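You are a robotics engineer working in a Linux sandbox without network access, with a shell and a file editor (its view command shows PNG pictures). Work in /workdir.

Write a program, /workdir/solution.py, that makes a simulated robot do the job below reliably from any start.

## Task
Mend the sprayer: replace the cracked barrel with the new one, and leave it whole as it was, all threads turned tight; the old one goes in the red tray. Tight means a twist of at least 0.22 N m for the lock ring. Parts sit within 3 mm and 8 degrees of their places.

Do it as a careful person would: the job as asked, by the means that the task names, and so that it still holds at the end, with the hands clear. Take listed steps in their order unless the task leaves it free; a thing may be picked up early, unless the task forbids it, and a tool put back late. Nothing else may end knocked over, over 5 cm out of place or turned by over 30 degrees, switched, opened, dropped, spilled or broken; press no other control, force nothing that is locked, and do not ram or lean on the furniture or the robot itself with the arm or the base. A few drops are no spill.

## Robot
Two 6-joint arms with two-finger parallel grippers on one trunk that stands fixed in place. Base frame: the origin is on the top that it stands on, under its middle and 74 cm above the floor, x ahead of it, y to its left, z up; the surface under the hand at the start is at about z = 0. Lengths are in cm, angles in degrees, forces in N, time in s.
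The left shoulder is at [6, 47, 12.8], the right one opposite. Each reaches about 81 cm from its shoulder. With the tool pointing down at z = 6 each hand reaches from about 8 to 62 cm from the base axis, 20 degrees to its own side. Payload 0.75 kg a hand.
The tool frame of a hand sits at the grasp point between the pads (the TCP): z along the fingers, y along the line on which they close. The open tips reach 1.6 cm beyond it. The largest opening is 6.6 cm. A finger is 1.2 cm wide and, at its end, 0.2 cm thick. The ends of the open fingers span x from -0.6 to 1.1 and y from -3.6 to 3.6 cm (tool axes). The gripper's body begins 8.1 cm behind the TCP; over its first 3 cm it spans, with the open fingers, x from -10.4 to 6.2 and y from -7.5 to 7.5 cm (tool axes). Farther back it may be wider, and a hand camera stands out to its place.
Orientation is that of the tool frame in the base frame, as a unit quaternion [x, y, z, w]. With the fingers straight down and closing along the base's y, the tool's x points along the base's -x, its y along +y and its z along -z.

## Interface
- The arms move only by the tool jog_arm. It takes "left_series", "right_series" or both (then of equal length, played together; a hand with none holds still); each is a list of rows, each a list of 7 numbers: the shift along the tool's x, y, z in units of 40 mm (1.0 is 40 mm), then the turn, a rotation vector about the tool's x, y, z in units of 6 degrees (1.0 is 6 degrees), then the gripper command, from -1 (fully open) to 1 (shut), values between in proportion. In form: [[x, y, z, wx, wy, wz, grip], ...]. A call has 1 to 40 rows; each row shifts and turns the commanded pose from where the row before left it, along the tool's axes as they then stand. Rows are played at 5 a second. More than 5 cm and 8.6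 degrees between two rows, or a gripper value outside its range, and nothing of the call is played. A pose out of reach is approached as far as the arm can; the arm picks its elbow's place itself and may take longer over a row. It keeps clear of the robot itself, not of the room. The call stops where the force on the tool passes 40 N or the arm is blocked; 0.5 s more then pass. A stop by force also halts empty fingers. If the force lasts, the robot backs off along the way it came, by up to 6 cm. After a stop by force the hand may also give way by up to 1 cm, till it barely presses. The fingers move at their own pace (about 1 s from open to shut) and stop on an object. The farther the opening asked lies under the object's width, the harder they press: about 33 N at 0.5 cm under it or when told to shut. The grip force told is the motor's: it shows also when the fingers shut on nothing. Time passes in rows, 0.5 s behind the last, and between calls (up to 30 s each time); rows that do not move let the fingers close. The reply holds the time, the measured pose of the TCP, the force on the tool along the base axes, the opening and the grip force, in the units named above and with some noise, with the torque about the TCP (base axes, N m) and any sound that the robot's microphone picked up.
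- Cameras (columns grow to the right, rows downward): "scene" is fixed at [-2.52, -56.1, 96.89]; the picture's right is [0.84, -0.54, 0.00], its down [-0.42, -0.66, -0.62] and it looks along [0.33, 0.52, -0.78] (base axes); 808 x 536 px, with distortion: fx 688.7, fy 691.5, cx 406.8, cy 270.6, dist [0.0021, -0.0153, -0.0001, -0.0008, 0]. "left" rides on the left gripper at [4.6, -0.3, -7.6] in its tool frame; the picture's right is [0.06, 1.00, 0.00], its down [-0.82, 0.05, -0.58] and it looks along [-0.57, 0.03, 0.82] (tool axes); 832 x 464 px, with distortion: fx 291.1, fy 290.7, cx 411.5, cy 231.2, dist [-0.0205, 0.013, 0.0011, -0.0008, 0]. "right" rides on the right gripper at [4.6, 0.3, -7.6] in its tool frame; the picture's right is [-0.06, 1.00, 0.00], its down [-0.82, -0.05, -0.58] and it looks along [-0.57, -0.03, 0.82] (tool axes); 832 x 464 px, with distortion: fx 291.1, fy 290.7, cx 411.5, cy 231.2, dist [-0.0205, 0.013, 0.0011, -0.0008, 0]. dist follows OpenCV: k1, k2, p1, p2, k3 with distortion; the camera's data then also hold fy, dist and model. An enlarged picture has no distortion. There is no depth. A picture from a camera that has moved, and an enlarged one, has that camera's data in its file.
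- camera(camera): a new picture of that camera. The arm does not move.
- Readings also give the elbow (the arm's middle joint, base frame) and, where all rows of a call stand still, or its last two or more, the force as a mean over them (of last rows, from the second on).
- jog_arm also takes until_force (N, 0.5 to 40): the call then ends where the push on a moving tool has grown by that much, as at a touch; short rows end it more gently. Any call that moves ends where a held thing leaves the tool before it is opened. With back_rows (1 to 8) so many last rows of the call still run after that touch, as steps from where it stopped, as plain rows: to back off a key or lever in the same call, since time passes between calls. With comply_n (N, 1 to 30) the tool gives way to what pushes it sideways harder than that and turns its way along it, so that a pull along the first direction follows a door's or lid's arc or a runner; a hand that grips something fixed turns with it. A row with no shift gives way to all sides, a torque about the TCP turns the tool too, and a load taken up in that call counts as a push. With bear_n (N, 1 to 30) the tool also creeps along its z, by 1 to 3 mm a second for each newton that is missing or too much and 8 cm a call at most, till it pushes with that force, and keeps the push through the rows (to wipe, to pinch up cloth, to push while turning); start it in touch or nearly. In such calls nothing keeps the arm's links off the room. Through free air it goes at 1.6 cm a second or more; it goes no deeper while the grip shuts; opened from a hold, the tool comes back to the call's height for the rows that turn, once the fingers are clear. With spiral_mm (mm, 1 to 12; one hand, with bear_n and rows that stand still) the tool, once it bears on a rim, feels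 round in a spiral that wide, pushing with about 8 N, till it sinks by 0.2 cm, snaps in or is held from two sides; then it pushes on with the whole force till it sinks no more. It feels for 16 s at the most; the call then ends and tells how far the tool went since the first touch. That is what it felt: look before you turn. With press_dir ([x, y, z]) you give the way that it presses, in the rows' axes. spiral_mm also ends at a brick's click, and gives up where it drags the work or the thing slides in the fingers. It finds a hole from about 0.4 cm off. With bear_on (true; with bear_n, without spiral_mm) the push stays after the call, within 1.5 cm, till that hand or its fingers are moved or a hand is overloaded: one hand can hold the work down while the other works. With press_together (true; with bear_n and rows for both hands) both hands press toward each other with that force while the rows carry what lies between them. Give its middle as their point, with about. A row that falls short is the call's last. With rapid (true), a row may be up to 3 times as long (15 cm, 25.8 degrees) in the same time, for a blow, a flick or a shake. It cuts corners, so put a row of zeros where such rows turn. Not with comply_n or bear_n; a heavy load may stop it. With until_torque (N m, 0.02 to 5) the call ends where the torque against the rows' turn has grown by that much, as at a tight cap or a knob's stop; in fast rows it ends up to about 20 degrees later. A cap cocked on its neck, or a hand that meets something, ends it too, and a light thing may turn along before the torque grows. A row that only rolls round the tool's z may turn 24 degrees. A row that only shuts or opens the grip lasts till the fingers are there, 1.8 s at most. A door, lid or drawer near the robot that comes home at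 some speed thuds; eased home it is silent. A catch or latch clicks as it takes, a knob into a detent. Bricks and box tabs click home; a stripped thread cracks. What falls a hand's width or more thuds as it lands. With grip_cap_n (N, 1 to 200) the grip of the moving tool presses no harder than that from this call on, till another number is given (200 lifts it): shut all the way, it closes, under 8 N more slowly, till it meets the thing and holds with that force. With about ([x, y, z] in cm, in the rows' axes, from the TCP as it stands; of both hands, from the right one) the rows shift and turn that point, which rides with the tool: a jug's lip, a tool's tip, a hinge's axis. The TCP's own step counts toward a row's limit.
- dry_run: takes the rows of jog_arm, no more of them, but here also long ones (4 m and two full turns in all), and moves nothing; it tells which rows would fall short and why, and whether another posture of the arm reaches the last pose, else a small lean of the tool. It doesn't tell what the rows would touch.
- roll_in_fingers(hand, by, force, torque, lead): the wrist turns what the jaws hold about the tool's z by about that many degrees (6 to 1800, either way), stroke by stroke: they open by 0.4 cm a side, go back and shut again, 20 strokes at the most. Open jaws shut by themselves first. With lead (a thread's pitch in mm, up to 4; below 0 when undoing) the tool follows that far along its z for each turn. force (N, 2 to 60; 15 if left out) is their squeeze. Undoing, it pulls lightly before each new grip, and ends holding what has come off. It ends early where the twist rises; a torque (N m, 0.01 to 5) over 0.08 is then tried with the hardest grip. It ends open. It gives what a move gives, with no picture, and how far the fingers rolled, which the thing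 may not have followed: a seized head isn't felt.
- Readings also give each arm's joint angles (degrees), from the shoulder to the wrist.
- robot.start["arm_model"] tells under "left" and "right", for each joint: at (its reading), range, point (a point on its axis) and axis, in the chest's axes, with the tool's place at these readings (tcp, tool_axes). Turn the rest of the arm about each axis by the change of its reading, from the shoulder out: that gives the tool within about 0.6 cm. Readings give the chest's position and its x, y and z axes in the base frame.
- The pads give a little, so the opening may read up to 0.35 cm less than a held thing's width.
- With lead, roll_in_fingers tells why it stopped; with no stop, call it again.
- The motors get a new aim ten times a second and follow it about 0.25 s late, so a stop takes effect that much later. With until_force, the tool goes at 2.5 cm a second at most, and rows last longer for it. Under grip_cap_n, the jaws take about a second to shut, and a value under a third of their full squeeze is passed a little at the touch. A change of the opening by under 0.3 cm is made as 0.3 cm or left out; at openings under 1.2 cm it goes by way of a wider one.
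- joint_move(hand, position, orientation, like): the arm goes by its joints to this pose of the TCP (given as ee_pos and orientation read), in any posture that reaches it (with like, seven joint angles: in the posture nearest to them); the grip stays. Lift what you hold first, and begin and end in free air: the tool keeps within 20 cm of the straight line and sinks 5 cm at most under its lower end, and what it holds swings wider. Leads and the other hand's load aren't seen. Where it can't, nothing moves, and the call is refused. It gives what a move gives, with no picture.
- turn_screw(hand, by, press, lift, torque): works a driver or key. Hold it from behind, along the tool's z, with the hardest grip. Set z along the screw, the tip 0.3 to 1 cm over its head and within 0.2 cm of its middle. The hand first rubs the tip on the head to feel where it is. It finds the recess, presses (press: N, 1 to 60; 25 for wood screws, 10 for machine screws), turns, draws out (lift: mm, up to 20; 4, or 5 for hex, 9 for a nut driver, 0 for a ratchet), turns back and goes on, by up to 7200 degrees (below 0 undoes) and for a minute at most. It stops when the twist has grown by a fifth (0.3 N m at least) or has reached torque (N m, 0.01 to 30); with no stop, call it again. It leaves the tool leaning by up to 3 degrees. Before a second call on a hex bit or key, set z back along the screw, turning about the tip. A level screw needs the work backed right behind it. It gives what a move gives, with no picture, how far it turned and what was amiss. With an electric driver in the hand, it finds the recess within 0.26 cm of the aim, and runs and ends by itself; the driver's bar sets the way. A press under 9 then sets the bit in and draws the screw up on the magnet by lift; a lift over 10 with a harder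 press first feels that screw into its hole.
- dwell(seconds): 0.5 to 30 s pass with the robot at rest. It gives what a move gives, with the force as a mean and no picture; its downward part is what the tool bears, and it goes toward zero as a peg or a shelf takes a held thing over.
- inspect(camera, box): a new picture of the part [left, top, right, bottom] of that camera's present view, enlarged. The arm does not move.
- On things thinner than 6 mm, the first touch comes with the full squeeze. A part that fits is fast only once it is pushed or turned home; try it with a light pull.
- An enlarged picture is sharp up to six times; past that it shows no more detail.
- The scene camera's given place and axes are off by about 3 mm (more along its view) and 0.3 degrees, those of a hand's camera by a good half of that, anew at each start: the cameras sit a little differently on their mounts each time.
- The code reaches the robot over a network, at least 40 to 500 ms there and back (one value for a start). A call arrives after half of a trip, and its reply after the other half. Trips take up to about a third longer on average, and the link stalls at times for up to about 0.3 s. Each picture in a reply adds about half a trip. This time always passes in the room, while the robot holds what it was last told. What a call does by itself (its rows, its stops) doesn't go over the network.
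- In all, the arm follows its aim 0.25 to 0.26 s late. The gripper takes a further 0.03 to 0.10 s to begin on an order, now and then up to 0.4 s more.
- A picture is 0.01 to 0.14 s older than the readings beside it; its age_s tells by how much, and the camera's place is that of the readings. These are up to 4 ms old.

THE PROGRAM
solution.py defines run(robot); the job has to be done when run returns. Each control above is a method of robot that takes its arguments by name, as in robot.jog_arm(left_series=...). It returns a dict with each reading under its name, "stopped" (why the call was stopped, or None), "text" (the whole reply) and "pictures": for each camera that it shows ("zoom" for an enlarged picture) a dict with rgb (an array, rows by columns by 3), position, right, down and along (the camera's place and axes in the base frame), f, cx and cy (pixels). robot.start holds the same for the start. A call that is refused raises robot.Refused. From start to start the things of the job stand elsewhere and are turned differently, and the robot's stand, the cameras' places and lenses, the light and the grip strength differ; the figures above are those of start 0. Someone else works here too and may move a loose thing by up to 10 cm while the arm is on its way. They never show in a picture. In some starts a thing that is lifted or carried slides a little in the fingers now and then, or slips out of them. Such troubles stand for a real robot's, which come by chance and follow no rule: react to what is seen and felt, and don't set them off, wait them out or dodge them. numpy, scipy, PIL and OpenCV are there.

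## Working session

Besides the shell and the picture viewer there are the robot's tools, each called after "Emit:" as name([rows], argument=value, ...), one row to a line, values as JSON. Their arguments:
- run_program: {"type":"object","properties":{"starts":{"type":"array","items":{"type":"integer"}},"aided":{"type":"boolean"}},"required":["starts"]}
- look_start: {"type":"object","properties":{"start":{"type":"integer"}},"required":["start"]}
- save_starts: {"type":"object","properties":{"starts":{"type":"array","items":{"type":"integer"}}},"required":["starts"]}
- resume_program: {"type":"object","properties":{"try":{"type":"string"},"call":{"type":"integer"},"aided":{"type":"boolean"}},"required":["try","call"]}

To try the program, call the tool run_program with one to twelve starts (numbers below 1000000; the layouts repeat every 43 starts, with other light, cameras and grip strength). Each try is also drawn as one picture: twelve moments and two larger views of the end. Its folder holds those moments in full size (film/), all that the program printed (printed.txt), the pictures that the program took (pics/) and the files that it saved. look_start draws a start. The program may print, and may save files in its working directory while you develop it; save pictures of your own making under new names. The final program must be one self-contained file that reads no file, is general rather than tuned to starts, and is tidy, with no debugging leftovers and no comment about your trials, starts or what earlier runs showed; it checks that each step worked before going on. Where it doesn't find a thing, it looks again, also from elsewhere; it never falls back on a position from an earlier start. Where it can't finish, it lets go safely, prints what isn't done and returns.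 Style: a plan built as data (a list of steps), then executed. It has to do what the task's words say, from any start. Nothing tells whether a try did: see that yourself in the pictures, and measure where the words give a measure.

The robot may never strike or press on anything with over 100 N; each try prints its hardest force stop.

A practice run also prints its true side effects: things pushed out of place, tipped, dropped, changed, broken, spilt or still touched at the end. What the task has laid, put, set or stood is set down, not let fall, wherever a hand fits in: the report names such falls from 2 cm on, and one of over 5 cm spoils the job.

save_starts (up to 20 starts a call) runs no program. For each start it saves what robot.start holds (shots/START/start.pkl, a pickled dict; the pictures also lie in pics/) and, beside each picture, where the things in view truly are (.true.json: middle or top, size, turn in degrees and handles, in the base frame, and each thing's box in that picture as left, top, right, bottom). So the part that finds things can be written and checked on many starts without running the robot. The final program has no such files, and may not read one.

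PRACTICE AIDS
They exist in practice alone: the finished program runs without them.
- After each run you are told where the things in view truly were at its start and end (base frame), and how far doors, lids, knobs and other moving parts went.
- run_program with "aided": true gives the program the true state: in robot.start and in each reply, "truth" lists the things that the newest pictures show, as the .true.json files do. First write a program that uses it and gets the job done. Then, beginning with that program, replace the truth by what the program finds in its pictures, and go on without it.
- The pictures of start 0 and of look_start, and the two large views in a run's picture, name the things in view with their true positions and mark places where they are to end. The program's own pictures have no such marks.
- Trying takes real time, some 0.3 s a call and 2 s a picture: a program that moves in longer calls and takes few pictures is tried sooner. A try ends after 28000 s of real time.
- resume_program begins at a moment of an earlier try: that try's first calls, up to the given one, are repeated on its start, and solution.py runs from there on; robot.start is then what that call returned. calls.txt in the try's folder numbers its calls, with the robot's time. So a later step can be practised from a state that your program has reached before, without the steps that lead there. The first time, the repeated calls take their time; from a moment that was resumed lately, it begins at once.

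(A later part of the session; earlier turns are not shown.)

```bash
cd /workdir; cat src/i_handling.py src/j_sprayer.py
```

```text
# ---------------------------------------------------------------- picking up and setting down

HANDY = 2.5  # the most awkwardness of a spot where a part is left to wait
HANDLE_OPENING = 5.0


def comings(tool):
    """The poses that the hand passes as it comes to a part on the table and leaves."""
    return [tool.backed(7), tool, tool.raised(6)]


def opening_for(part):
    return min(OPEN, part.width + 3.0)


def best_way(ways):
    return max(ways, key=lambda way: way[0], default=(-np.inf, None))


class Handling(Rig):
    """Carrying the round parts, with the fingers always closing along the part's own y."""

    work_place = None

    def grasps(self, arm, part, leans):
        """The best way to take a part from the table at each lean: (rating, the part's pose, grasp)."""
        ways = []
        for lean, roll in itertools.product(leans, (0, 180)):
            grasp = part.grasp(lean, roll)
            angles = [angle for angle in range(-180, 180, 15) if lean or not roll]
            places = [self.bench.places[part].turned(angle) for angle in angles]
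            able = [k for k, place in enumerate(places) if abs(place.R[2, 1]) < 0.1 and (place @ grasp).axis[2] < -0.2]
            ratings = self.rate(arm, [comings(places[k] @ grasp) for k in able], [part], opening_for(part))
            ratings += [0.6 * (angles[k] == 0) - lean / 100 for k in able]
            if able and np.isfinite(ratings.max()):
                ways.append((ratings.max(), places[able[ratings.argmax()]], grasp))
        return sorted(ways, key=lambda way: -way[0])

    def awkwardness(self, part, spots):
        """How ill some spots on the table suit a part that is to wait for the left hand."""
        reach = self.left.reach_to(spots)
        work, sprayer = (np.linalg.norm((spots - pose.p)[:, :2], axis=1) for pose in (self.work_place, self.sprayer))
        crowd = np.minimum(self.bench.distances(spots + 9 * UP, [part]), self.bench.distances(spots, [part]) + 3)
        return (0.03 * work + 0.25 * (reach - 46).clip(0) + 0.25 * (25 - reach).clip(0)
                + 0.25 * (18 - np.minimum(work, sprayer)).clip(0) + 0.25 * (11 - crowd).clip(0)
                + 0.08 * (10 - spots[:, 0]).clip(0))

    def ways_down(self, arm, part, hold, places, costs, into=None):
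        """The best of some poses to set a part down in: (rating, pose)."""
        tools = [place @ hold.inverse() for place in places]
        ratings = self.rate(arm, [comings(tool) for tool in tools], [part, into], opening_for(part)) - costs
        return ratings.max(), places[ratings.argmax()]

    def parking(self, arm, part, hold):
        """Where on the bare table an arm can best leave a part: (rating, pose). It is left upright,
        or on its side if the fingers came from its foot."""
        spots = GRID[::2, ::2].reshape(-1, 3)
        bare = self.bench.bare_within[cells(spots)]
        able = (bare > part.radius + 1) & (self.bench.distances(spots, [part]) > part.radius + 3)
        able &= arm.reach_to(spots) < 57 + 20 * length(hold.axis[:2])
        spots = spots[able]
        awkwardness = self.awkwardness(part, spots)
        costs = awkwardness + (awkwardness > 0.9 * HANDY) + 0.3 * (part.radius + 4 - bare[able]).clip(0)
        tilt = 0 if hold.axis[2] < 0 else 90 * np.sign(hold.R[2, 0])
        order = np.argsort(costs)
        for first in range(0, min(len(order), 400), 20):
            cases = list(itertools.product(order[first:first + 20], range(0, 360, 30)))
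            way = self.ways_down(arm, part, hold, [part.resting(*spots[k, :2], tilt, yaw) for k, yaw in cases],
                                 costs[[k for k, _ in cases]])
            if np.isfinite(way[0]):
                return way
        return -np.inf, None

    def close_on(self, arm, part, grasp):
        arm.shut(part.squeeze)
        if arm.read("grip_width") > part.width + 0.3 and grasp.axis[2] < -0.8:
            arm.open(opening_for(part))
            arm.settle(arm.pose.raised(0.35), 0.15)
            arm.shut(part.squeeze)
        if not arm.grips(part.width):
            raise Trouble(f"the fingers didn't close on the {part.name}")
        arm.hold = grasp.inverse()

    def pick_up(self, arm, part, place, grasp):
        self.bench.places[part] = place
        arm.opening = opening_for(part)
        self.travel(arm, (place @ grasp).backed(7))
        for radius, back in ((3.0, 2.5), (0.8, 0.0)):
            if not self.sight(arm, part, radius):
                self.bench.places.pop(part)
            seen = self.bench.places.get(part)
            if not seen or length(seen.p - place.p) > 4 or angle_between(seen.axis, place.axis) > 25:
                raise Trouble(f"the {part.name} isn't where it was")
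            place = self.bench.places[part] = Pose(seen.p, swing(place.axis, seen.axis) @ place.R)
            goal = (place @ grasp).backed(back)
            arm.move(goal.backed(1.0))
            arm.settle(goal, 0.2 + 0.1 * back)
        self.close_on(arm, part, grasp)
        self.bench.places.pop(part)
        arm.load = part
        arm.move(arm.pose.raised(4))

    def take_for(self, part, destination):
        """Pick a part up with the arm and the grasp that best suit `destination`, which rates
        an arm and its hold as `parking` does. Returns that arm."""
        ways = [(rating + destination(arm, part, grasp.inverse())[0] - 5 * bool(arm.load) - 3 * (grasp.axis[2] > 0),
                 (arm, place, grasp))
                for arm in self.arms for rating, place, grasp in self.grasps(arm, part, part.holds)[:5]]
        rating, way = best_way(ways)
        if not np.isfinite(rating):
            self.bench.places.pop(part)
            raise Trouble(f"the {part.name} is out of the hands' reach")
        if way[0].load is SPRAYER:
            self.let_go_of_sprayer()
        self.pick_up(way[0], part, *way[1:])
        return way[0]

    def check_hold(self, arm, view):
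        """See how the load now sits in the fingers: it may have swung or slid between them."""
        if not arm.holds_part:
            raise Trouble(f"the {arm.load.name} has slipped")
        fits, step = [], 4 + 25 / arm.load.height
        for drop, swung in itertools.product((0, 0.9), (0, step, -step, 2 * step, -2 * step)):
            guess = (arm.pose @ Pose(PAD, turn([0, swung, 0])) @ Pose(-PAD) @ arm.hold).raised(-drop)
            fits.append(fit_outline(view, arm.load.shape, guess, arm.pose(PAD), (0.3, 0.35, 4, 0.1), 0.8,
                                    self.bench.placed()))
            fits[-1].merit -= 0.04 * (len(fits) > 1)
            if fits[-1].quality > 0.85:
                break
        if best(fits)[0]:
            arm.hold = arm.pose.inverse() @ best(fits)[0].pose

    def set_down(self, arm, place):
        """Lower the load, from over its place, till it rests there, and leave it."""
        part = arm.load
        arm.settle((place @ arm.hold.inverse()).raised(1.3), 0.4)
        arm.sink(3.0, 3.0)
        if not arm.holds_part or abs(arm.load_pose.p[2] - place.p[2]) > 1.2:
            raise Trouble(f"the {part.name} didn't come to rest")
        self.bench.places[part] = as_it_rests(part, arm.load_pose)
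        arm.load = None
        arm.open(opening_for(part))
        arm.move(arm.pose.backed(6))
        if not self.sight(arm, part, 1.5):
            self.bench.places.pop(part)

    def park(self, arm):
        place = self.parking(arm, arm.load, arm.hold)[1]
        if place is None:
            raise Trouble(f"there is no room to set the {arm.load.name} down")
        self.travel(arm, (place @ arm.hold.inverse()).raised(4))
        self.check_hold(arm, self.view(arm))
        self.set_down(arm, place)

    def is_at_hand(self, part):
        place = self.bench.places[part]
        return (place.tilt < 10 and bool(self.grasps(self.left, part, [0]))
                and (self.right.load is SPRAYER or self.awkwardness(part, place.p[None])[0] < HANDY))

    def bring(self, part):
        """Get a part to stand upright where the left hand can take it from above. That may take
        the right hand first, or laying it on its side if it is upside down."""
        for _ in range(5):
            if part not in self.bench.places:
                self.find(part)
            if self.is_at_hand(part):
                return
            self.park(self.take_for(part, self.parking))
        raise Trouble(f"the {part.name} doesn't get within the left hand's reach")

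    def let_go_of_sprayer(self):
        self.right.load = None
        self.right.open(HANDLE_OPENING)
        self.right.move(self.right.pose.backed(7))


# ---------------------------------------------------------------- holding the sprayer

HANDLE_GRASPS = [Pose(HANDLE_BAR, pointing(180 + aside, pitch)).backed(0.2)
                 for aside in range(-75, 76, 15) for pitch in (15, 25, 35, 45)]
# What the right hand has to keep out of: the sprayer but for its bar, and the left hand turning over it.
ROUND_THE_HANDLE = BODY + HANDLE[:2] + lathe("black", (15, 3.5), (22.5, 7.0), (22.5, 11.0), (45, 11.0))


class Holding(Handling):
    """The right hand slides the sprayer to where the left can work on it from above, and steadies it."""

    first_place = None

    def survey(self):
        for arm in self.arms:
            self.go_home(arm)
        self.overlook(SPRAYER, TRAY, NEW_BARREL)
        for arm in (self.right, self.left):
            self.find(SPRAYER, [arm])
        self.find(TRAY, [self.left])
        self.find(NEW_BARREL)
        self.overlook()

    def room_for_sprayer(self, spots, but=()):
        return np.minimum(self.bench.free_within[cells(spots)] + 0.5,
                          self.bench.distances(spots + UP, [SPRAYER, *but])) - SPRAYER.radius

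    def scraping(self, targets):
        """By how much the sprayer would come too near something on its straight way to each target."""
        start = self.sprayer.p * (1, 1, 0)
        way = start + np.linspace(0, 1, 16)[:, None, None] * (targets - start)
        room = self.room_for_sprayer(way, [NEW_BARREL] * (self.work_place is None))
        wanted = np.minimum(2.0, room[0] + 0.2 * np.linalg.norm(way - start, axis=2))
        return (wanted - room).max(axis=0).clip(0)

    def rate_handle_grasps(self, target, but=()):
        arm, rows = self.right, []
        for grasp in HANDLE_GRASPS:
            rows.append([(self.sprayer @ grasp).backed(7)]
                        + [self.sprayer.toward(target, share) @ grasp for share in np.linspace(0, 1, 5)])
        ratings = self.rate(arm, rows, [SPRAYER, *but], HANDLE_OPENING)
        for k in np.flatnonzero(np.isfinite(ratings)):
            balls = arm.balls(postures_for(arm.side, rows[k])[-1], HANDLE_OPENING)[0]
            gaps = distance_to(ROUND_THE_HANDLE, target, balls[:, :3]) - balls[:, 3]
            room = min(gaps[:10].min() + 1.5, gaps[10:].min())
            ratings[k] += (min(room, ROOMY) - ROOMY if room > 1 else -np.inf) - abs(HANDLE_GRASPS[k].axis[1])
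        return ratings

    def choose_work_place(self):
        """The first choice is made before the new barrel is moved out of the way, and so ignores it."""
        spots = np.vstack([self.sprayer.p * (1, 1, 0), GRID[::2, ::2].reshape(-1, 3)])
        reach = self.left.reach_to(spots)
        headroom = np.minimum(self.bench.distances(spots + 27 * UP, [SPRAYER]), self.bench.room_at(spots + 27 * UP))
        spots = spots[(reach > 28) & (reach < 45.5) & (headroom > 13)]
        costs = (0.1 * np.linalg.norm(spots - self.sprayer.p, axis=1) + 2 * self.scraping(spots)
                 + 0.4 * (self.left.reach_to(spots) - 41).clip(0))
        ways = []
        for k in np.argsort(costs)[:60]:
            if best_way(ways)[0] > ROOMY - 1 - costs[k]:
                break
            target = standing(*spots[k, :2], self.sprayer.yaw)
            ratings = self.rate_handle_grasps(target, [NEW_BARREL] * (self.work_place is None))
            ways.append((ratings.max() - costs[k], target))
        if not np.isfinite(best_way(ways)[0]):
            raise Trouble("there is no place where both hands reach the sprayer")
        self.work_place = best_way(ways)[1]

    def grip_handle(self):
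        self.right.shut(200)
        if not self.right.grips(HANDLE_WIDTH):
            raise Trouble("the fingers didn't close on the sprayer's handle")
        self.right.load = SPRAYER

    def slide(self, target):
        arm = self.right
        start, before = arm.pose, self.sprayer
        end = start.shifted((target - before.p) * (1, 1, 0))
        legs = int(start.gap(end)[0] / 5) + 1
        for share in np.arange(1, legs + 1) / legs:
            arm.move(start.toward(end, share))
            self.bench.places[SPRAYER] = before.shifted((arm.pose.p - start.p) * (1, 1, 0))
            if not arm.grips(HANDLE_WIDTH):
                raise Trouble("the sprayer's handle has slipped")

    def sight_sprayer(self, radius):
        view = self.sight(self.left, SPRAYER, radius)
        if not view:
            raise Trouble("the left hand's camera doesn't find the sprayer")
        return view

    def stand_afresh(self):
        """Let the sprayer come to rest on its foot under the left hand's camera, and grip it as it stands."""
        self.right.open(HANDLE_OPENING)
        self.sight_sprayer(3.0)
        self.grip_handle()

    def hold_sprayer(self):
        arm = self.right
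        if arm.load is SPRAYER:
            return
        self.go_home(self.left)
        self.overlook()
        self.choose_work_place()
        planned = self.sprayer
        grasp = HANDLE_GRASPS[self.rate_handle_grasps(self.work_place).argmax()]
        arm.opening = HANDLE_OPENING
        self.travel(arm, (planned @ grasp).backed(7))
        if not self.sight(arm, SPRAYER, 3.0) or np.greater(self.sprayer.gap(planned), (3.0, 15)).any():
            raise Trouble("the sprayer isn't where it was")
        self.first_place = self.first_place or self.sprayer
        arm.move((self.sprayer @ grasp).backed(2.5))
        arm.settle(self.sprayer @ grasp, 0.2)
        self.grip_handle()
        self.slide(self.work_place.p)
        self.go_to_look(self.left, SPRAYER, self.sprayer(SPRAYER.middle))
        self.stand_afresh()
        if self.left.reach_to(self.sprayer.p) > 47:
            self.let_go_of_sprayer()
            raise Trouble("the sprayer didn't come along")

    def put_sprayer_back(self):
        """Slide it to where it stood, or as far as that way is still free."""
        if self.sprayer.gap(self.first_place)[0] > 2.5:
            self.hold_sprayer()
            self.go_home(self.left)
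            self.overlook()
            way = np.linspace(self.sprayer.p, self.first_place.p, 20) * (1, 1, 0)
            blocked = np.flatnonzero(self.room_for_sprayer(way) < -1.5)
            self.slide(way[max(blocked[0] - 4, 0) if len(blocked) else -1])
        if self.right.load is SPRAYER:
            self.let_go_of_sprayer()
        self.find(SPRAYER, [self.right])
```

```bash
cd /workdir; cat src/k_job.py; cat dev/tail.py dev/build.py
```

```text
# ---------------------------------------------------------------- the job

WIND, STROKE = 150, 280  # how far the wrist is wound back for a stroke of the ring, and the stroke
COCKED_BEFORE = 420  # a ring that binds before it has turned so far is cocked on its thread
TIGHT_TWIST, BINDING_TWIST = 0.33, 0.18  # N m, over the wrist's own friction
ATTEMPTS = 5


class Job(Holding):
    """Taking the pump apart and putting it together, with the left hand from above.
    Each step begins with no part in hand, and may be begun again after a mishap."""

    wound = THREAD_TURN  # how far the lock ring is on its thread

    def seat_of(self, part):
        return part.seat + (part is RING) * THREAD_PITCH * np.clip(THREAD_TURN - self.wound, 0, THREAD_TURN) / 360

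    def in_line(self, height, wind=0):
        """A part's pose on the sprayer's axis: always turned the same way to it, unless the wrist is to be wound."""
        heading = bearing(self.work_place.p - self.left.shoulder) + wind
        return (self.sprayer @ Pose(height * UP)).turned(heading - (self.sprayer if wind else self.first_place).yaw)

    def load_height(self):
        return (self.sprayer.inverse() @ self.left.load_pose).p[2]

    def come_over(self, pose):
        """Bring the left hand over the sprayer and see that it stands square on its foot."""
        self.travel(self.left, pose)
        view = self.sight_sprayer(2.0)
        if self.sprayer.tilt > 1.5 or self.sprayer.p[2] > 0.35:
            self.stand_afresh()
            view = self.sight_sprayer(1.5)
        return view

    def grip_in_sprayer(self, part, wind=0):
        """Bring the open fingers down round a part that is in the sprayer, and shut them."""
        def goal():
            return self.in_line(self.seat_of(part), wind) @ grasp

        self.hold_sprayer()
        arm, top = self.left, max(height + each.height for each, height in self.bench.fitted.items())
        grasp = part.grasp().shifted(-part.grasp().p * (1, 1, 0) * (part is RING))
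        over = top + 2.4 - goal().p[2]
        arm.opening = OPEN
        self.come_over(goal().raised(over + 1.5))
        arm.move(goal().raised(over))
        self.sight_sprayer(0.8)
        arm.move(goal().raised(1.0))
        arm.settle(goal(), 0.2)
        self.close_on(arm, part, grasp)

    def leave_in_sprayer(self, part):
        self.left.load, self.bench.fitted[part] = None, self.seat_of(part)
        self.left.open()
        self.left.move(self.left.pose.raised(5))

    def lifts_out(self, part, twist=0):
        """Lift the gripped part a little, and all the way if it comes by itself. If not, let it down again."""
        arm, start = self.left, self.left.pose
        arm.load, height = part, self.bench.fitted.pop(part)
        arm.move(start.raised(1.8).turned(twist), CREEP)
        self.check_hold(arm, self.sight_sprayer(1.5))
        if self.load_height() < height + 0.6:
            arm.move(Pose(start.p, arm.pose.R), CREEP)
            self.leave_in_sprayer(part)
            return False
        arm.move(arm.pose.shifted((part.mouth + 2.5 - self.load_height()) * self.sprayer.axis))
        return True

    def shows_seated(self, view, part):
        seat = self.sprayer @ Pose(self.seat_of(part) * UP)
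        fit = fit_outline(view, part.shape, seat, seat(part.middle), (0.2, 0.3, 3, 0.1), 0.6, self.bench.placed())
        return fit.quality > 0.6 and length(fit.pose(part.middle) - seat(part.middle)) < 0.6

    def look_for(self, part):
        """Find a part that has got away: it has fallen into its seat, or else onto the table."""
        if part in self.bench.fitted or part in self.bench.places:
            return
        self.hold_sprayer()
        if self.shows_seated(self.come_over(self.in_line(part.seat).raised(6) @ part.grasp()), part):
            self.bench.fitted[part] = self.seat_of(part)
        else:
            self.find(part)

    def draw_out(self, part):
        self.grip_in_sprayer(part)
        if not self.lifts_out(part):
            raise Trouble(f"the {part.name} sticks in the sprayer")

    def remove(self, part):
        self.look_for(part)
        if part in self.bench.fitted:
            self.draw_out(part)
            self.park(self.left)

    def turn_ring(self, angle, rate, **options):
        """Returns whether a stop on torque came."""
        start = self.left.posture[5]
        try:
            return self.left.roll(angle, rate, **options)
        finally:
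            self.wound += self.left.posture[5] - start
            self.bench.fitted[RING] = self.seat_of(RING)

    def wind_back(self, sense):
        self.left.roll(-sense * WIND - self.left.posture[5])

    def unscrew(self):
        self.look_for(RING)
        while RING in self.bench.fitted:
            if self.wound < -3 * STROKE:
                self.wound = 0
                raise Trouble("the lock ring doesn't come off")
            self.grip_in_sprayer(RING, -WIND)
            self.turn_ring(-30, 3.0)
            self.turn_ring(30 - STROKE, 14.0)
            if self.wound > -60:
                self.leave_in_sprayer(RING)
            elif self.lifts_out(RING, STROKE - 2 * WIND):
                return self.park(self.left)
            self.wind_back(-1)

    def place_in_tray(self, arm, part, hold):
        """Where in the tray an arm can best stand a part: (rating, pose)."""
        cases = list(itertools.product((0, -1.5, 1.5), (0, -3.5, 3.5), range(0, 360, 30)))
        return self.ways_down(arm, part, hold, [self.bench.places[TRAY] @ standing(*case, TRAY_FLOOR) for case in cases],
                              [0.2 * length(case[:2]) for case in cases], into=TRAY)

    def put_in_tray(self, arm):
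        for _ in range(3):
            tray = self.bench.places[TRAY]
            rating, place = self.place_in_tray(arm, arm.load, arm.hold)
            if not np.isfinite(rating):
                break
            self.travel(arm, (place @ arm.hold.inverse()).raised(6))
            view = self.sight(arm, TRAY, 3.0)
            if not view:
                self.find(TRAY, [arm])
            elif length((self.bench.places[TRAY].p - tray.p)[:2]) < 2:
                self.check_hold(arm, view)
                return self.set_down(arm, place.shifted((self.bench.places[TRAY].p - tray.p) * (1, 1, 0)))
        raise Trouble(f"the {arm.side} hand doesn't get to the tray")

    def is_in_tray(self, part):
        self.find(TRAY)
        self.find(part)
        middle = self.bench.places[TRAY].inverse()(self.bench.places[part](part.middle))
        return (np.abs(middle) < (3.8, 6.3, 6.8)).all()

    def keep_in_tray(self, part):
        for _ in range(3):
            if self.is_in_tray(part):
                return
            self.put_in_tray(self.take_for(part, self.place_in_tray))
        raise Trouble(f"the {part.name} doesn't stay in the tray")

    def discard(self, part):
        self.look_for(part)
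        if part in self.bench.fitted:
            self.draw_out(part)
            self.put_in_tray(self.left)
        self.keep_in_tray(part)

    def insert(self, part):
        """Line the load up with the sprayer's axis and lower it till it bears on its seat.
        Where it lands on a rim, feel round for the way in."""
        def goal(height):
            return self.in_line(height) @ arm.hold.inverse()

        arm, seat = self.left, self.seat_of(part)
        view = self.come_over(goal(part.mouth + 2.5))
        for _ in range(3):
            self.check_hold(arm, view)
            arm.settle(goal(part.mouth + 1.8), 0.3)
            self.check_hold(arm, self.sight_sprayer(0.6))
            arm.settle(goal(part.mouth + 0.9), 0.15)
            arm.sink(self.load_height() - seat + 0.7, 4.0, -self.sprayer.axis)
            for spiral in (4, 7):
                if self.load_height() > seat + 0.45 and arm.holds_part:
                    arm.bear(5.0, 1.0, -self.sprayer.axis, spiral_mm=spiral)
                    arm.sink(self.load_height() - seat + 0.7, 4.0, -self.sprayer.axis)
            self.check_hold(arm, self.sight_sprayer(1.0))
            if abs(self.load_height() - seat) < 0.55:
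                return
            arm.move(arm.pose.shifted((part.mouth + 2.5 - self.load_height()) * self.sprayer.axis))
            view = self.come_over(goal(part.mouth + 2.5))
        raise Trouble(f"the {part.name} doesn't go in")

    def install(self, part):
        self.look_for(part)
        if part in self.bench.fitted:
            return
        self.bring(part)
        self.hold_sprayer()
        rating, *way = best_way(self.grasps(self.left, part, [0]))
        if not np.isfinite(rating):
            self.let_go_of_sprayer()
            raise Trouble(f"the right hand is in the way of the {part.name}")
        self.pick_up(self.left, part, *way)
        self.insert(part)
        self.leave_in_sprayer(part)
        view = self.sight_sprayer(0.8)
        del self.bench.fitted[part]
        self.shows_seated(view, part)
        self.bench.fitted[part] = self.seat_of(part)

    def resists(self, twist):
        """Turn the ring on by single degrees to see whether its twist rises so far."""
        for _ in range(25):
            self.turn_ring(1.0, 1.0)
            if self.left.twist > twist:
                return True
        return False

    def tightening_stroke(self, frictions):
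        """Turn the ring on, pressing it onto its thread at first, later slowly. Returns whether it has come to a stop."""
        arm = self.left
        while arm.posture[5] < STROKE - WIND - 10:
            early, left = self.wound < COCKED_BEFORE, STROKE - WIND - arm.posture[5]
            if early:
                stopped = self.turn_ring(min(left, 70), 10.0, until_torque=0.14, bear_n=3.0)
            else:
                stopped = self.turn_ring(min(left, 45), 3.0, until_torque=0.12)
            friction = np.median(frictions) if frictions else 0.1
            if not stopped and arm.twist < friction + 0.15:
                frictions.append(arm.twist)
            elif self.resists(friction + (BINDING_TWIST if early else TIGHT_TWIST)):
                return True
        return False

    def tighten(self):
        self.install(RING)
        self.wound, frictions = max(self.wound, 0), []
        while self.wound < THREAD_TURN + 2 * STROKE:
            self.grip_in_sprayer(RING, WIND)
            stopped = self.tightening_stroke(frictions)
            self.leave_in_sprayer(RING)
            if stopped and self.wound > COCKED_BEFORE:
                return
            if stopped:
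                break
            self.wind_back(1)
        self.wound = min(self.wound, THREAD_TURN)
        self.unscrew()
        raise Trouble("the lock ring didn't run true on its thread")

    def stand_clear(self):
        for arm in self.arms:
            self.go_home(arm)

    def recover(self):
        """After a mishap: a part that is still in hand is set down, and empty fingers draw back."""
        for arm in self.arms:
            if arm.holds_part:
                over_sprayer = length((arm.load_pose.p - self.sprayer.p)[:2]) < 5
                lift = over_sprayer * arm.load.mouth + 3 - arm.load_pose.p[2]
                arm.move(arm.pose.raised(max(lift, 0)))
                self.overlook()
                self.park(arm)
            elif arm.load is not SPRAYER or not arm.grips(HANDLE_WIDTH):
                arm.load = None
                arm.open()
                if arm.pose.p[2] < 21:
                    arm.move(arm.pose.backed(5))
        if self.right.load is not SPRAYER:
            self.find(SPRAYER)

    def give_up(self):
        for step in (self.recover, self.let_go_of_sprayer, self.stand_clear):
            try:
                if step != self.let_go_of_sprayer or self.right.load is SPRAYER:
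                    step()
            except Trouble as trouble:
                print("while letting go:", trouble)


PLAN = [
    ("look over the table", Job.survey),
    ("choose a place to work", Job.choose_work_place),
    ("bring the new barrel within reach", Job.bring, NEW_BARREL),
    ("slide the sprayer there and steady it", Job.hold_sprayer),
    ("take off the dosing cup", Job.remove, CUP),
    ("take out the plunger", Job.remove, PLUNGER),
    ("unscrew the lock ring", Job.unscrew),
    ("put the cracked barrel in the red tray", Job.discard, OLD_BARREL),
    ("put in the new barrel", Job.install, NEW_BARREL),
    ("put on the lock ring", Job.install, RING),
    ("turn the lock ring tight", Job.tighten),
    ("put in the plunger", Job.install, PLUNGER),
    ("put on the dosing cup", Job.install, CUP),
    ("slide the sprayer back", Job.put_sprayer_back),
    ("see that the cracked barrel is still in the tray", Job.keep_in_tray, OLD_BARREL),
    ("take the hands clear", Job.stand_clear),
]


def carry_out(job, steps):
    for index, (name, action, *arguments) in enumerate(steps):
        for attempt in range(ATTEMPTS):
            try:
                if attempt:
                    job.recover()
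                action(job, *arguments)
                break
            except Trouble as trouble:
                print(f"{name}: {trouble}")
        else:
            job.give_up()
            print("not done:", "; ".join(step[0] for step in steps[index:]))
            return
        print("done:", name)


def run(robot):
    carry_out(Job(robot), PLAN)


# ======================= development harness (never part of the final program) =======================
import io as _io, pickle as _pk, time as _tm, glob as _gl, traceback as _tb, sys as _sys
np.set_printoptions(precision=2, suppress=True, linewidth=200)
_G = globals()
_THINGS = {t.name: t for t in (SPRAYER, TRAY, OLD_BARREL, NEW_BARREL, RING, PLUNGER, CUP)}
_TN = {SPRAYER: 'hand sprayer', TRAY: 'red tray', OLD_BARREL: 'cracked barrel', NEW_BARREL: 'barrel', RING: 'lock ring', PLUNGER: 'pump plunger', CUP: 'dosing cup'}
class _S: robot = None; job = None; depth = 0; fits = []; pic = -1; truth = {}; t0 = _tm.time()
class _Rec:
    def __init__(s, robot, n0=0):
        s.r = robot; s.start = robot.start; s.Refused = robot.Refused; s.n = n0; s.log = []; s.time = robot.start.get('time', 0)
    def __getattr__(s, name):
        f = getattr(s.r, name)
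        def g(**kw):
            s.n += 1
            try: r = f(**kw)
            except s.Refused as e:
                s.log.append((s.n, name, kw, str(e))); _p('REFUSED', name, e); raise
            s.time = r.get('time', s.time)
            c = {k: v for k, v in r.items() if k != 'pictures'}
            c['pictures'] = {k: {**p, 'rgb': cv2.imencode('.png', np.asarray(p['rgb']), [cv2.IMWRITE_PNG_COMPRESSION, 1])[1]} for k, p in (r.get('pictures') or {}).items()}
            if c['pictures']:
                _S.pic = s.n; _S.truth = {t['name']: t for t in r.get('truth') or []}
            s.log.append((s.n, name, kw, c))
            extra = [l for l in r['text'].split('\n') if l and not l.startswith(('left_', 'right_', 'chest', 'time')) and 'joints allow' not in l]
            if extra and name not in ('camera', 'inspect'): _p('  NOTE', name, extra)
            return r
        return g
def _p(*a): print('%3d %6.1f %s' % (_S.robot.n, _S.robot.time, ' ' * _S.depth), *a)
def _f(x):
    if isinstance(x, Pose): return '<%s y%.0f t%.1f>' % (x.p, x.yaw, x.tilt)
    if isinstance(x, Thing): return x.name
    if isinstance(x, Arm): return x.side[0].upper()
    if isinstance(x, Fit): return 'q%.2f s%.2f %s' % (x.quality, x.share, _f(x.pose))
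    if isinstance(x, View): return 'view'
    if isinstance(x, float): return '%.2f' % x
    if isinstance(x, (list, tuple)): return '[' + ' '.join(map(_f, x)) + ']'
    return str(x)
def _trace(cls, name, after=None, enter=True):
    if not hasattr(cls, name): return
    f = getattr(cls, name)
    def g(self, *a, **k):
        if enter: _p(name, *map(_f, ((self,) if isinstance(self, Arm) else ()) + a))
        _S.depth += 1; n = _S.robot.n
        try: r = f(self, *a, **k)
        except Trouble as e:
            if not hasattr(e, 'told'): _p('TROUBLE', e); e.told = 1
            raise
        finally: _S.depth -= 1
        if after: after(self, r, _S.robot.n - n, *a, **k)
        return r
    setattr(cls, name, g)
def _state(arm): return '%s w%.2f F%s tw%.2f q6 %.1f' % (arm.pose.p, arm.read('grip_width'), np.array(arm.read('contact_force')), arm.twist, arm.posture[5])
def _tr(thing):
    t = _S.truth.get(_TN[thing])
    return 'TRUE %s y%.0f t%d' % (t['centre'], t['yaw'], t.get('tilt', 0)) if t else ''
def _mid(thing, pose): return pose(vec(.12, 0, 7.9) if thing is SPRAYER else thing.middle)
_fo = fit_outline
def fit_outline(view, shape, guess, pivot, freedom, radius, others=()):
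    r = _fo(view, shape, guess, pivot, freedom, radius, others)
    if not _S.__dict__.get('hunting'): _keep(view, shape, guess, r, others, (pivot, freedom, radius))
    return r
def _keep(view, shape, guess, r, others, args):
    _S.fits.append(dict(n=_S.pic, cam=view.pose, blocked=cv2.imencode('.png', view.blocked_at.clip(0, 255).astype(np.uint8))[1], shape=shape, guess=guess, fit=r, others=others, args=args))
_hunt = Bench.hunt
def _hunt2(self, view, thing):
    _S.hunting = True; t = _tm.time()
    try: r = _hunt(self, view, thing)
    finally: _S.hunting = False
    _p('hunt', thing.name, _f(r), '%.1fs' % (_tm.time() - t)); _keep(view, self.shape(thing), r.pose, r, self.placed(thing), None); return r
Bench.hunt = _hunt2
for _n in 'find pick_up set_down park bring slide grip_in_sprayer lifts_out insert recover look_for stand_afresh put_in_tray give_up let_go_of_sprayer'.split(): _trace(Job, _n)
_trace(Job, 'cross', lambda s, r, n, arm, goal: _p('travel', _f(arm), _f(goal), 'off', arm.pose.p - goal.p, '%.1f' % arm.pose.gap(goal)[1], 'q', arm.posture.round()), False)
_trace(Job, 'locate', lambda s, r, n, view, thing, radius: _p('locate', thing.name, 'q%.2f s%.2f' % (r.quality, r.share), _mid(thing, r.pose), 'y%.1f t%.1f' % (r.pose.yaw, r.pose.tilt), _tr(thing)), False)
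def _hold(s, r, n, arm, view):
    F = [f['fit'] for f in _S.fits if f['n'] == _S.pic and f['shape'] is arm.load.shape]; b = best(F)[0]
    _p('hold', 'q%.2f s%.2f /%d' % (b.quality, b.share, len(F)), 'foot', arm.hold.p, 'axis', arm.hold.axis * 57.3, 'mid', _mid(arm.load, arm.load_pose), _tr(arm.load), 'h %.2f' % s.load_height())
_trace(Job, 'check_hold', _hold, False)
_trace(Job, 'shows_seated', lambda s, r, n, view, part: _p('seated', part.name, r, _f(_S.fits[-1]['fit']), (_S.fits[-1]['guess'].inverse() @ _S.fits[-1]['fit'].pose)(part.middle) - part.middle, _tr(part)), False)
_trace(Job, 'is_in_tray', lambda s, r, n, part: _p('in tray', r, s.bench.places[TRAY].inverse()(s.bench.places[part](part.middle))), False)
_trace(Job, 'tightening_stroke', lambda s, r, n, fr: _p('stroke', r, 'wound %.0f' % s.wound, np.array(fr)), False)
_trace(Job, 'choose_work_place', lambda s, r, n: _p('work place', _f(s.work_place), 'back', s.bench.back), False)
_trace(Arm, 'learn', lambda s, r, n, *a: _p('errors', _f(s), s.errors), False)
_trace(Arm, 'settle', lambda s, r, n, goal, *a, **k: _p('settle', _f(s), n, 'calls off', s.pose.p - goal.p, '%.1f' % s.pose.gap(goal)[1]), False)
for _n in ('shut', 'open', 'roll', 'bear'): _trace(Arm, _n, (lambda _n: lambda s, r, n, *a, **k: _p(_n, _f(s), _f(a[:2]), *(['spiral', k['spiral_mm']] if 'spiral_mm' in k else []), _f(r), _state(s)))(_n), False)
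class _P(_pk.Pickler):
    def persistent_id(s, o):
        if isinstance(o, Thing): return ('thing', o.name)
        if isinstance(o, _Rec): return ('robot', '')
        if isinstance(o, type) and _G.get(o.__name__) is o and o.__module__ == __name__: return ('class', o.__name__)
    def reducer_override(s, o):
        if type(o).__module__ == __name__ and not isinstance(o, type) and hasattr(o, '__dict__'): return (object.__new__, (type(o),), {k: v for k, v in o.__dict__.items() if k not in ('room',)})
        return NotImplemented
class _U(_pk.Unpickler):
    def persistent_load(s, i): return _THINGS[i[1]] if i[0] == 'thing' else _S.robot if i[0] == 'robot' else _G[i[1]]
def _dumps(o): b = _io.BytesIO(); _P(b).dump(o); return b.getvalue()
def _loads(b): return _U(_io.BytesIO(b)).load()
def run(robot):
    points = {}
    if RESUME:
        n, blob = _pk.load(open(RESUME[0] + '/points.pkl', 'rb'))[RESUME[1]]
        _S.robot = _Rec(robot, n); job = _loads(blob); job.bench.redraw()
    else:
        _S.robot = _Rec(robot); job = Job(_S.robot); job.left.readings.pop('pictures', 0); _p('mounts', job.left.mount_error, job.right.mount_error)
    first = RESUME[1] if RESUME else 0
    def marked(k, action):
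        def g(job, *a):
            job.left.readings.pop('pictures', 0)
            if k not in points: points[k] = (_S.robot.n, _dumps(job))
            _p('=== STEP', k, PLAN[k][0], 'real %.0f s' % (_tm.time() - _S.t0))
            return getattr(job, action.__name__)(*a) if action.__name__ != 'g' else action(job, *a)
        return g
    try:
        carry_out(job, [(st[0], marked(k, st[1]), *st[2:]) for k, st in enumerate(PLAN)][first:UPTO])
        if 'experiment' in _G: experiment(job)
    except Exception: print(_tb.format_exc())
    finally:
        _p('END real %.0f s cpu %.0f s' % (_tm.time() - _S.t0, _tm.process_time()))
        _pk.dump(points, open('points.pkl', 'wb')); _pk.dump(_S.robot.log, open('calls.pkl', 'wb')); open('fits.pkl', 'wb').write(_dumps(_S.fits))
"""build.py final | build.py [resume=RUN,STEP] [upto=N] [exp=FILE]"""
import sys,glob,pickle
src=''.join(open(f).read() for f in sorted(glob.glob('/workdir/src/*.py')))
o=dict(a.split('=') for a in sys.argv[1:] if '=' in a)
if 'final' not in sys.argv:
    res=None
    if 'resume' in o:
        r,k=o['resume'].split(','); r=r.split('.'); res=(glob.glob('/workdir/runs/%03d_start%s'%(int(r[0]),r[1] if r[1:] else '*'))[0],int(k))
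    src+=f"\nRESUME={res}\nUPTO={o.get('upto')}\n"+open('/workdir/dev/tail.py').read()+(open(o['exp']).read() if 'exp' in o else '')
    if res:
        d=res[0]; print('resume',d.split('/')[-1],'call',pickle.load(open(d+'/points.pkl','rb'))[res[1]][0])
compile(src,'solution.py','exec'); open('/workdir/solution.py','w').write(src); print(src.count('\n'),'lines')
```

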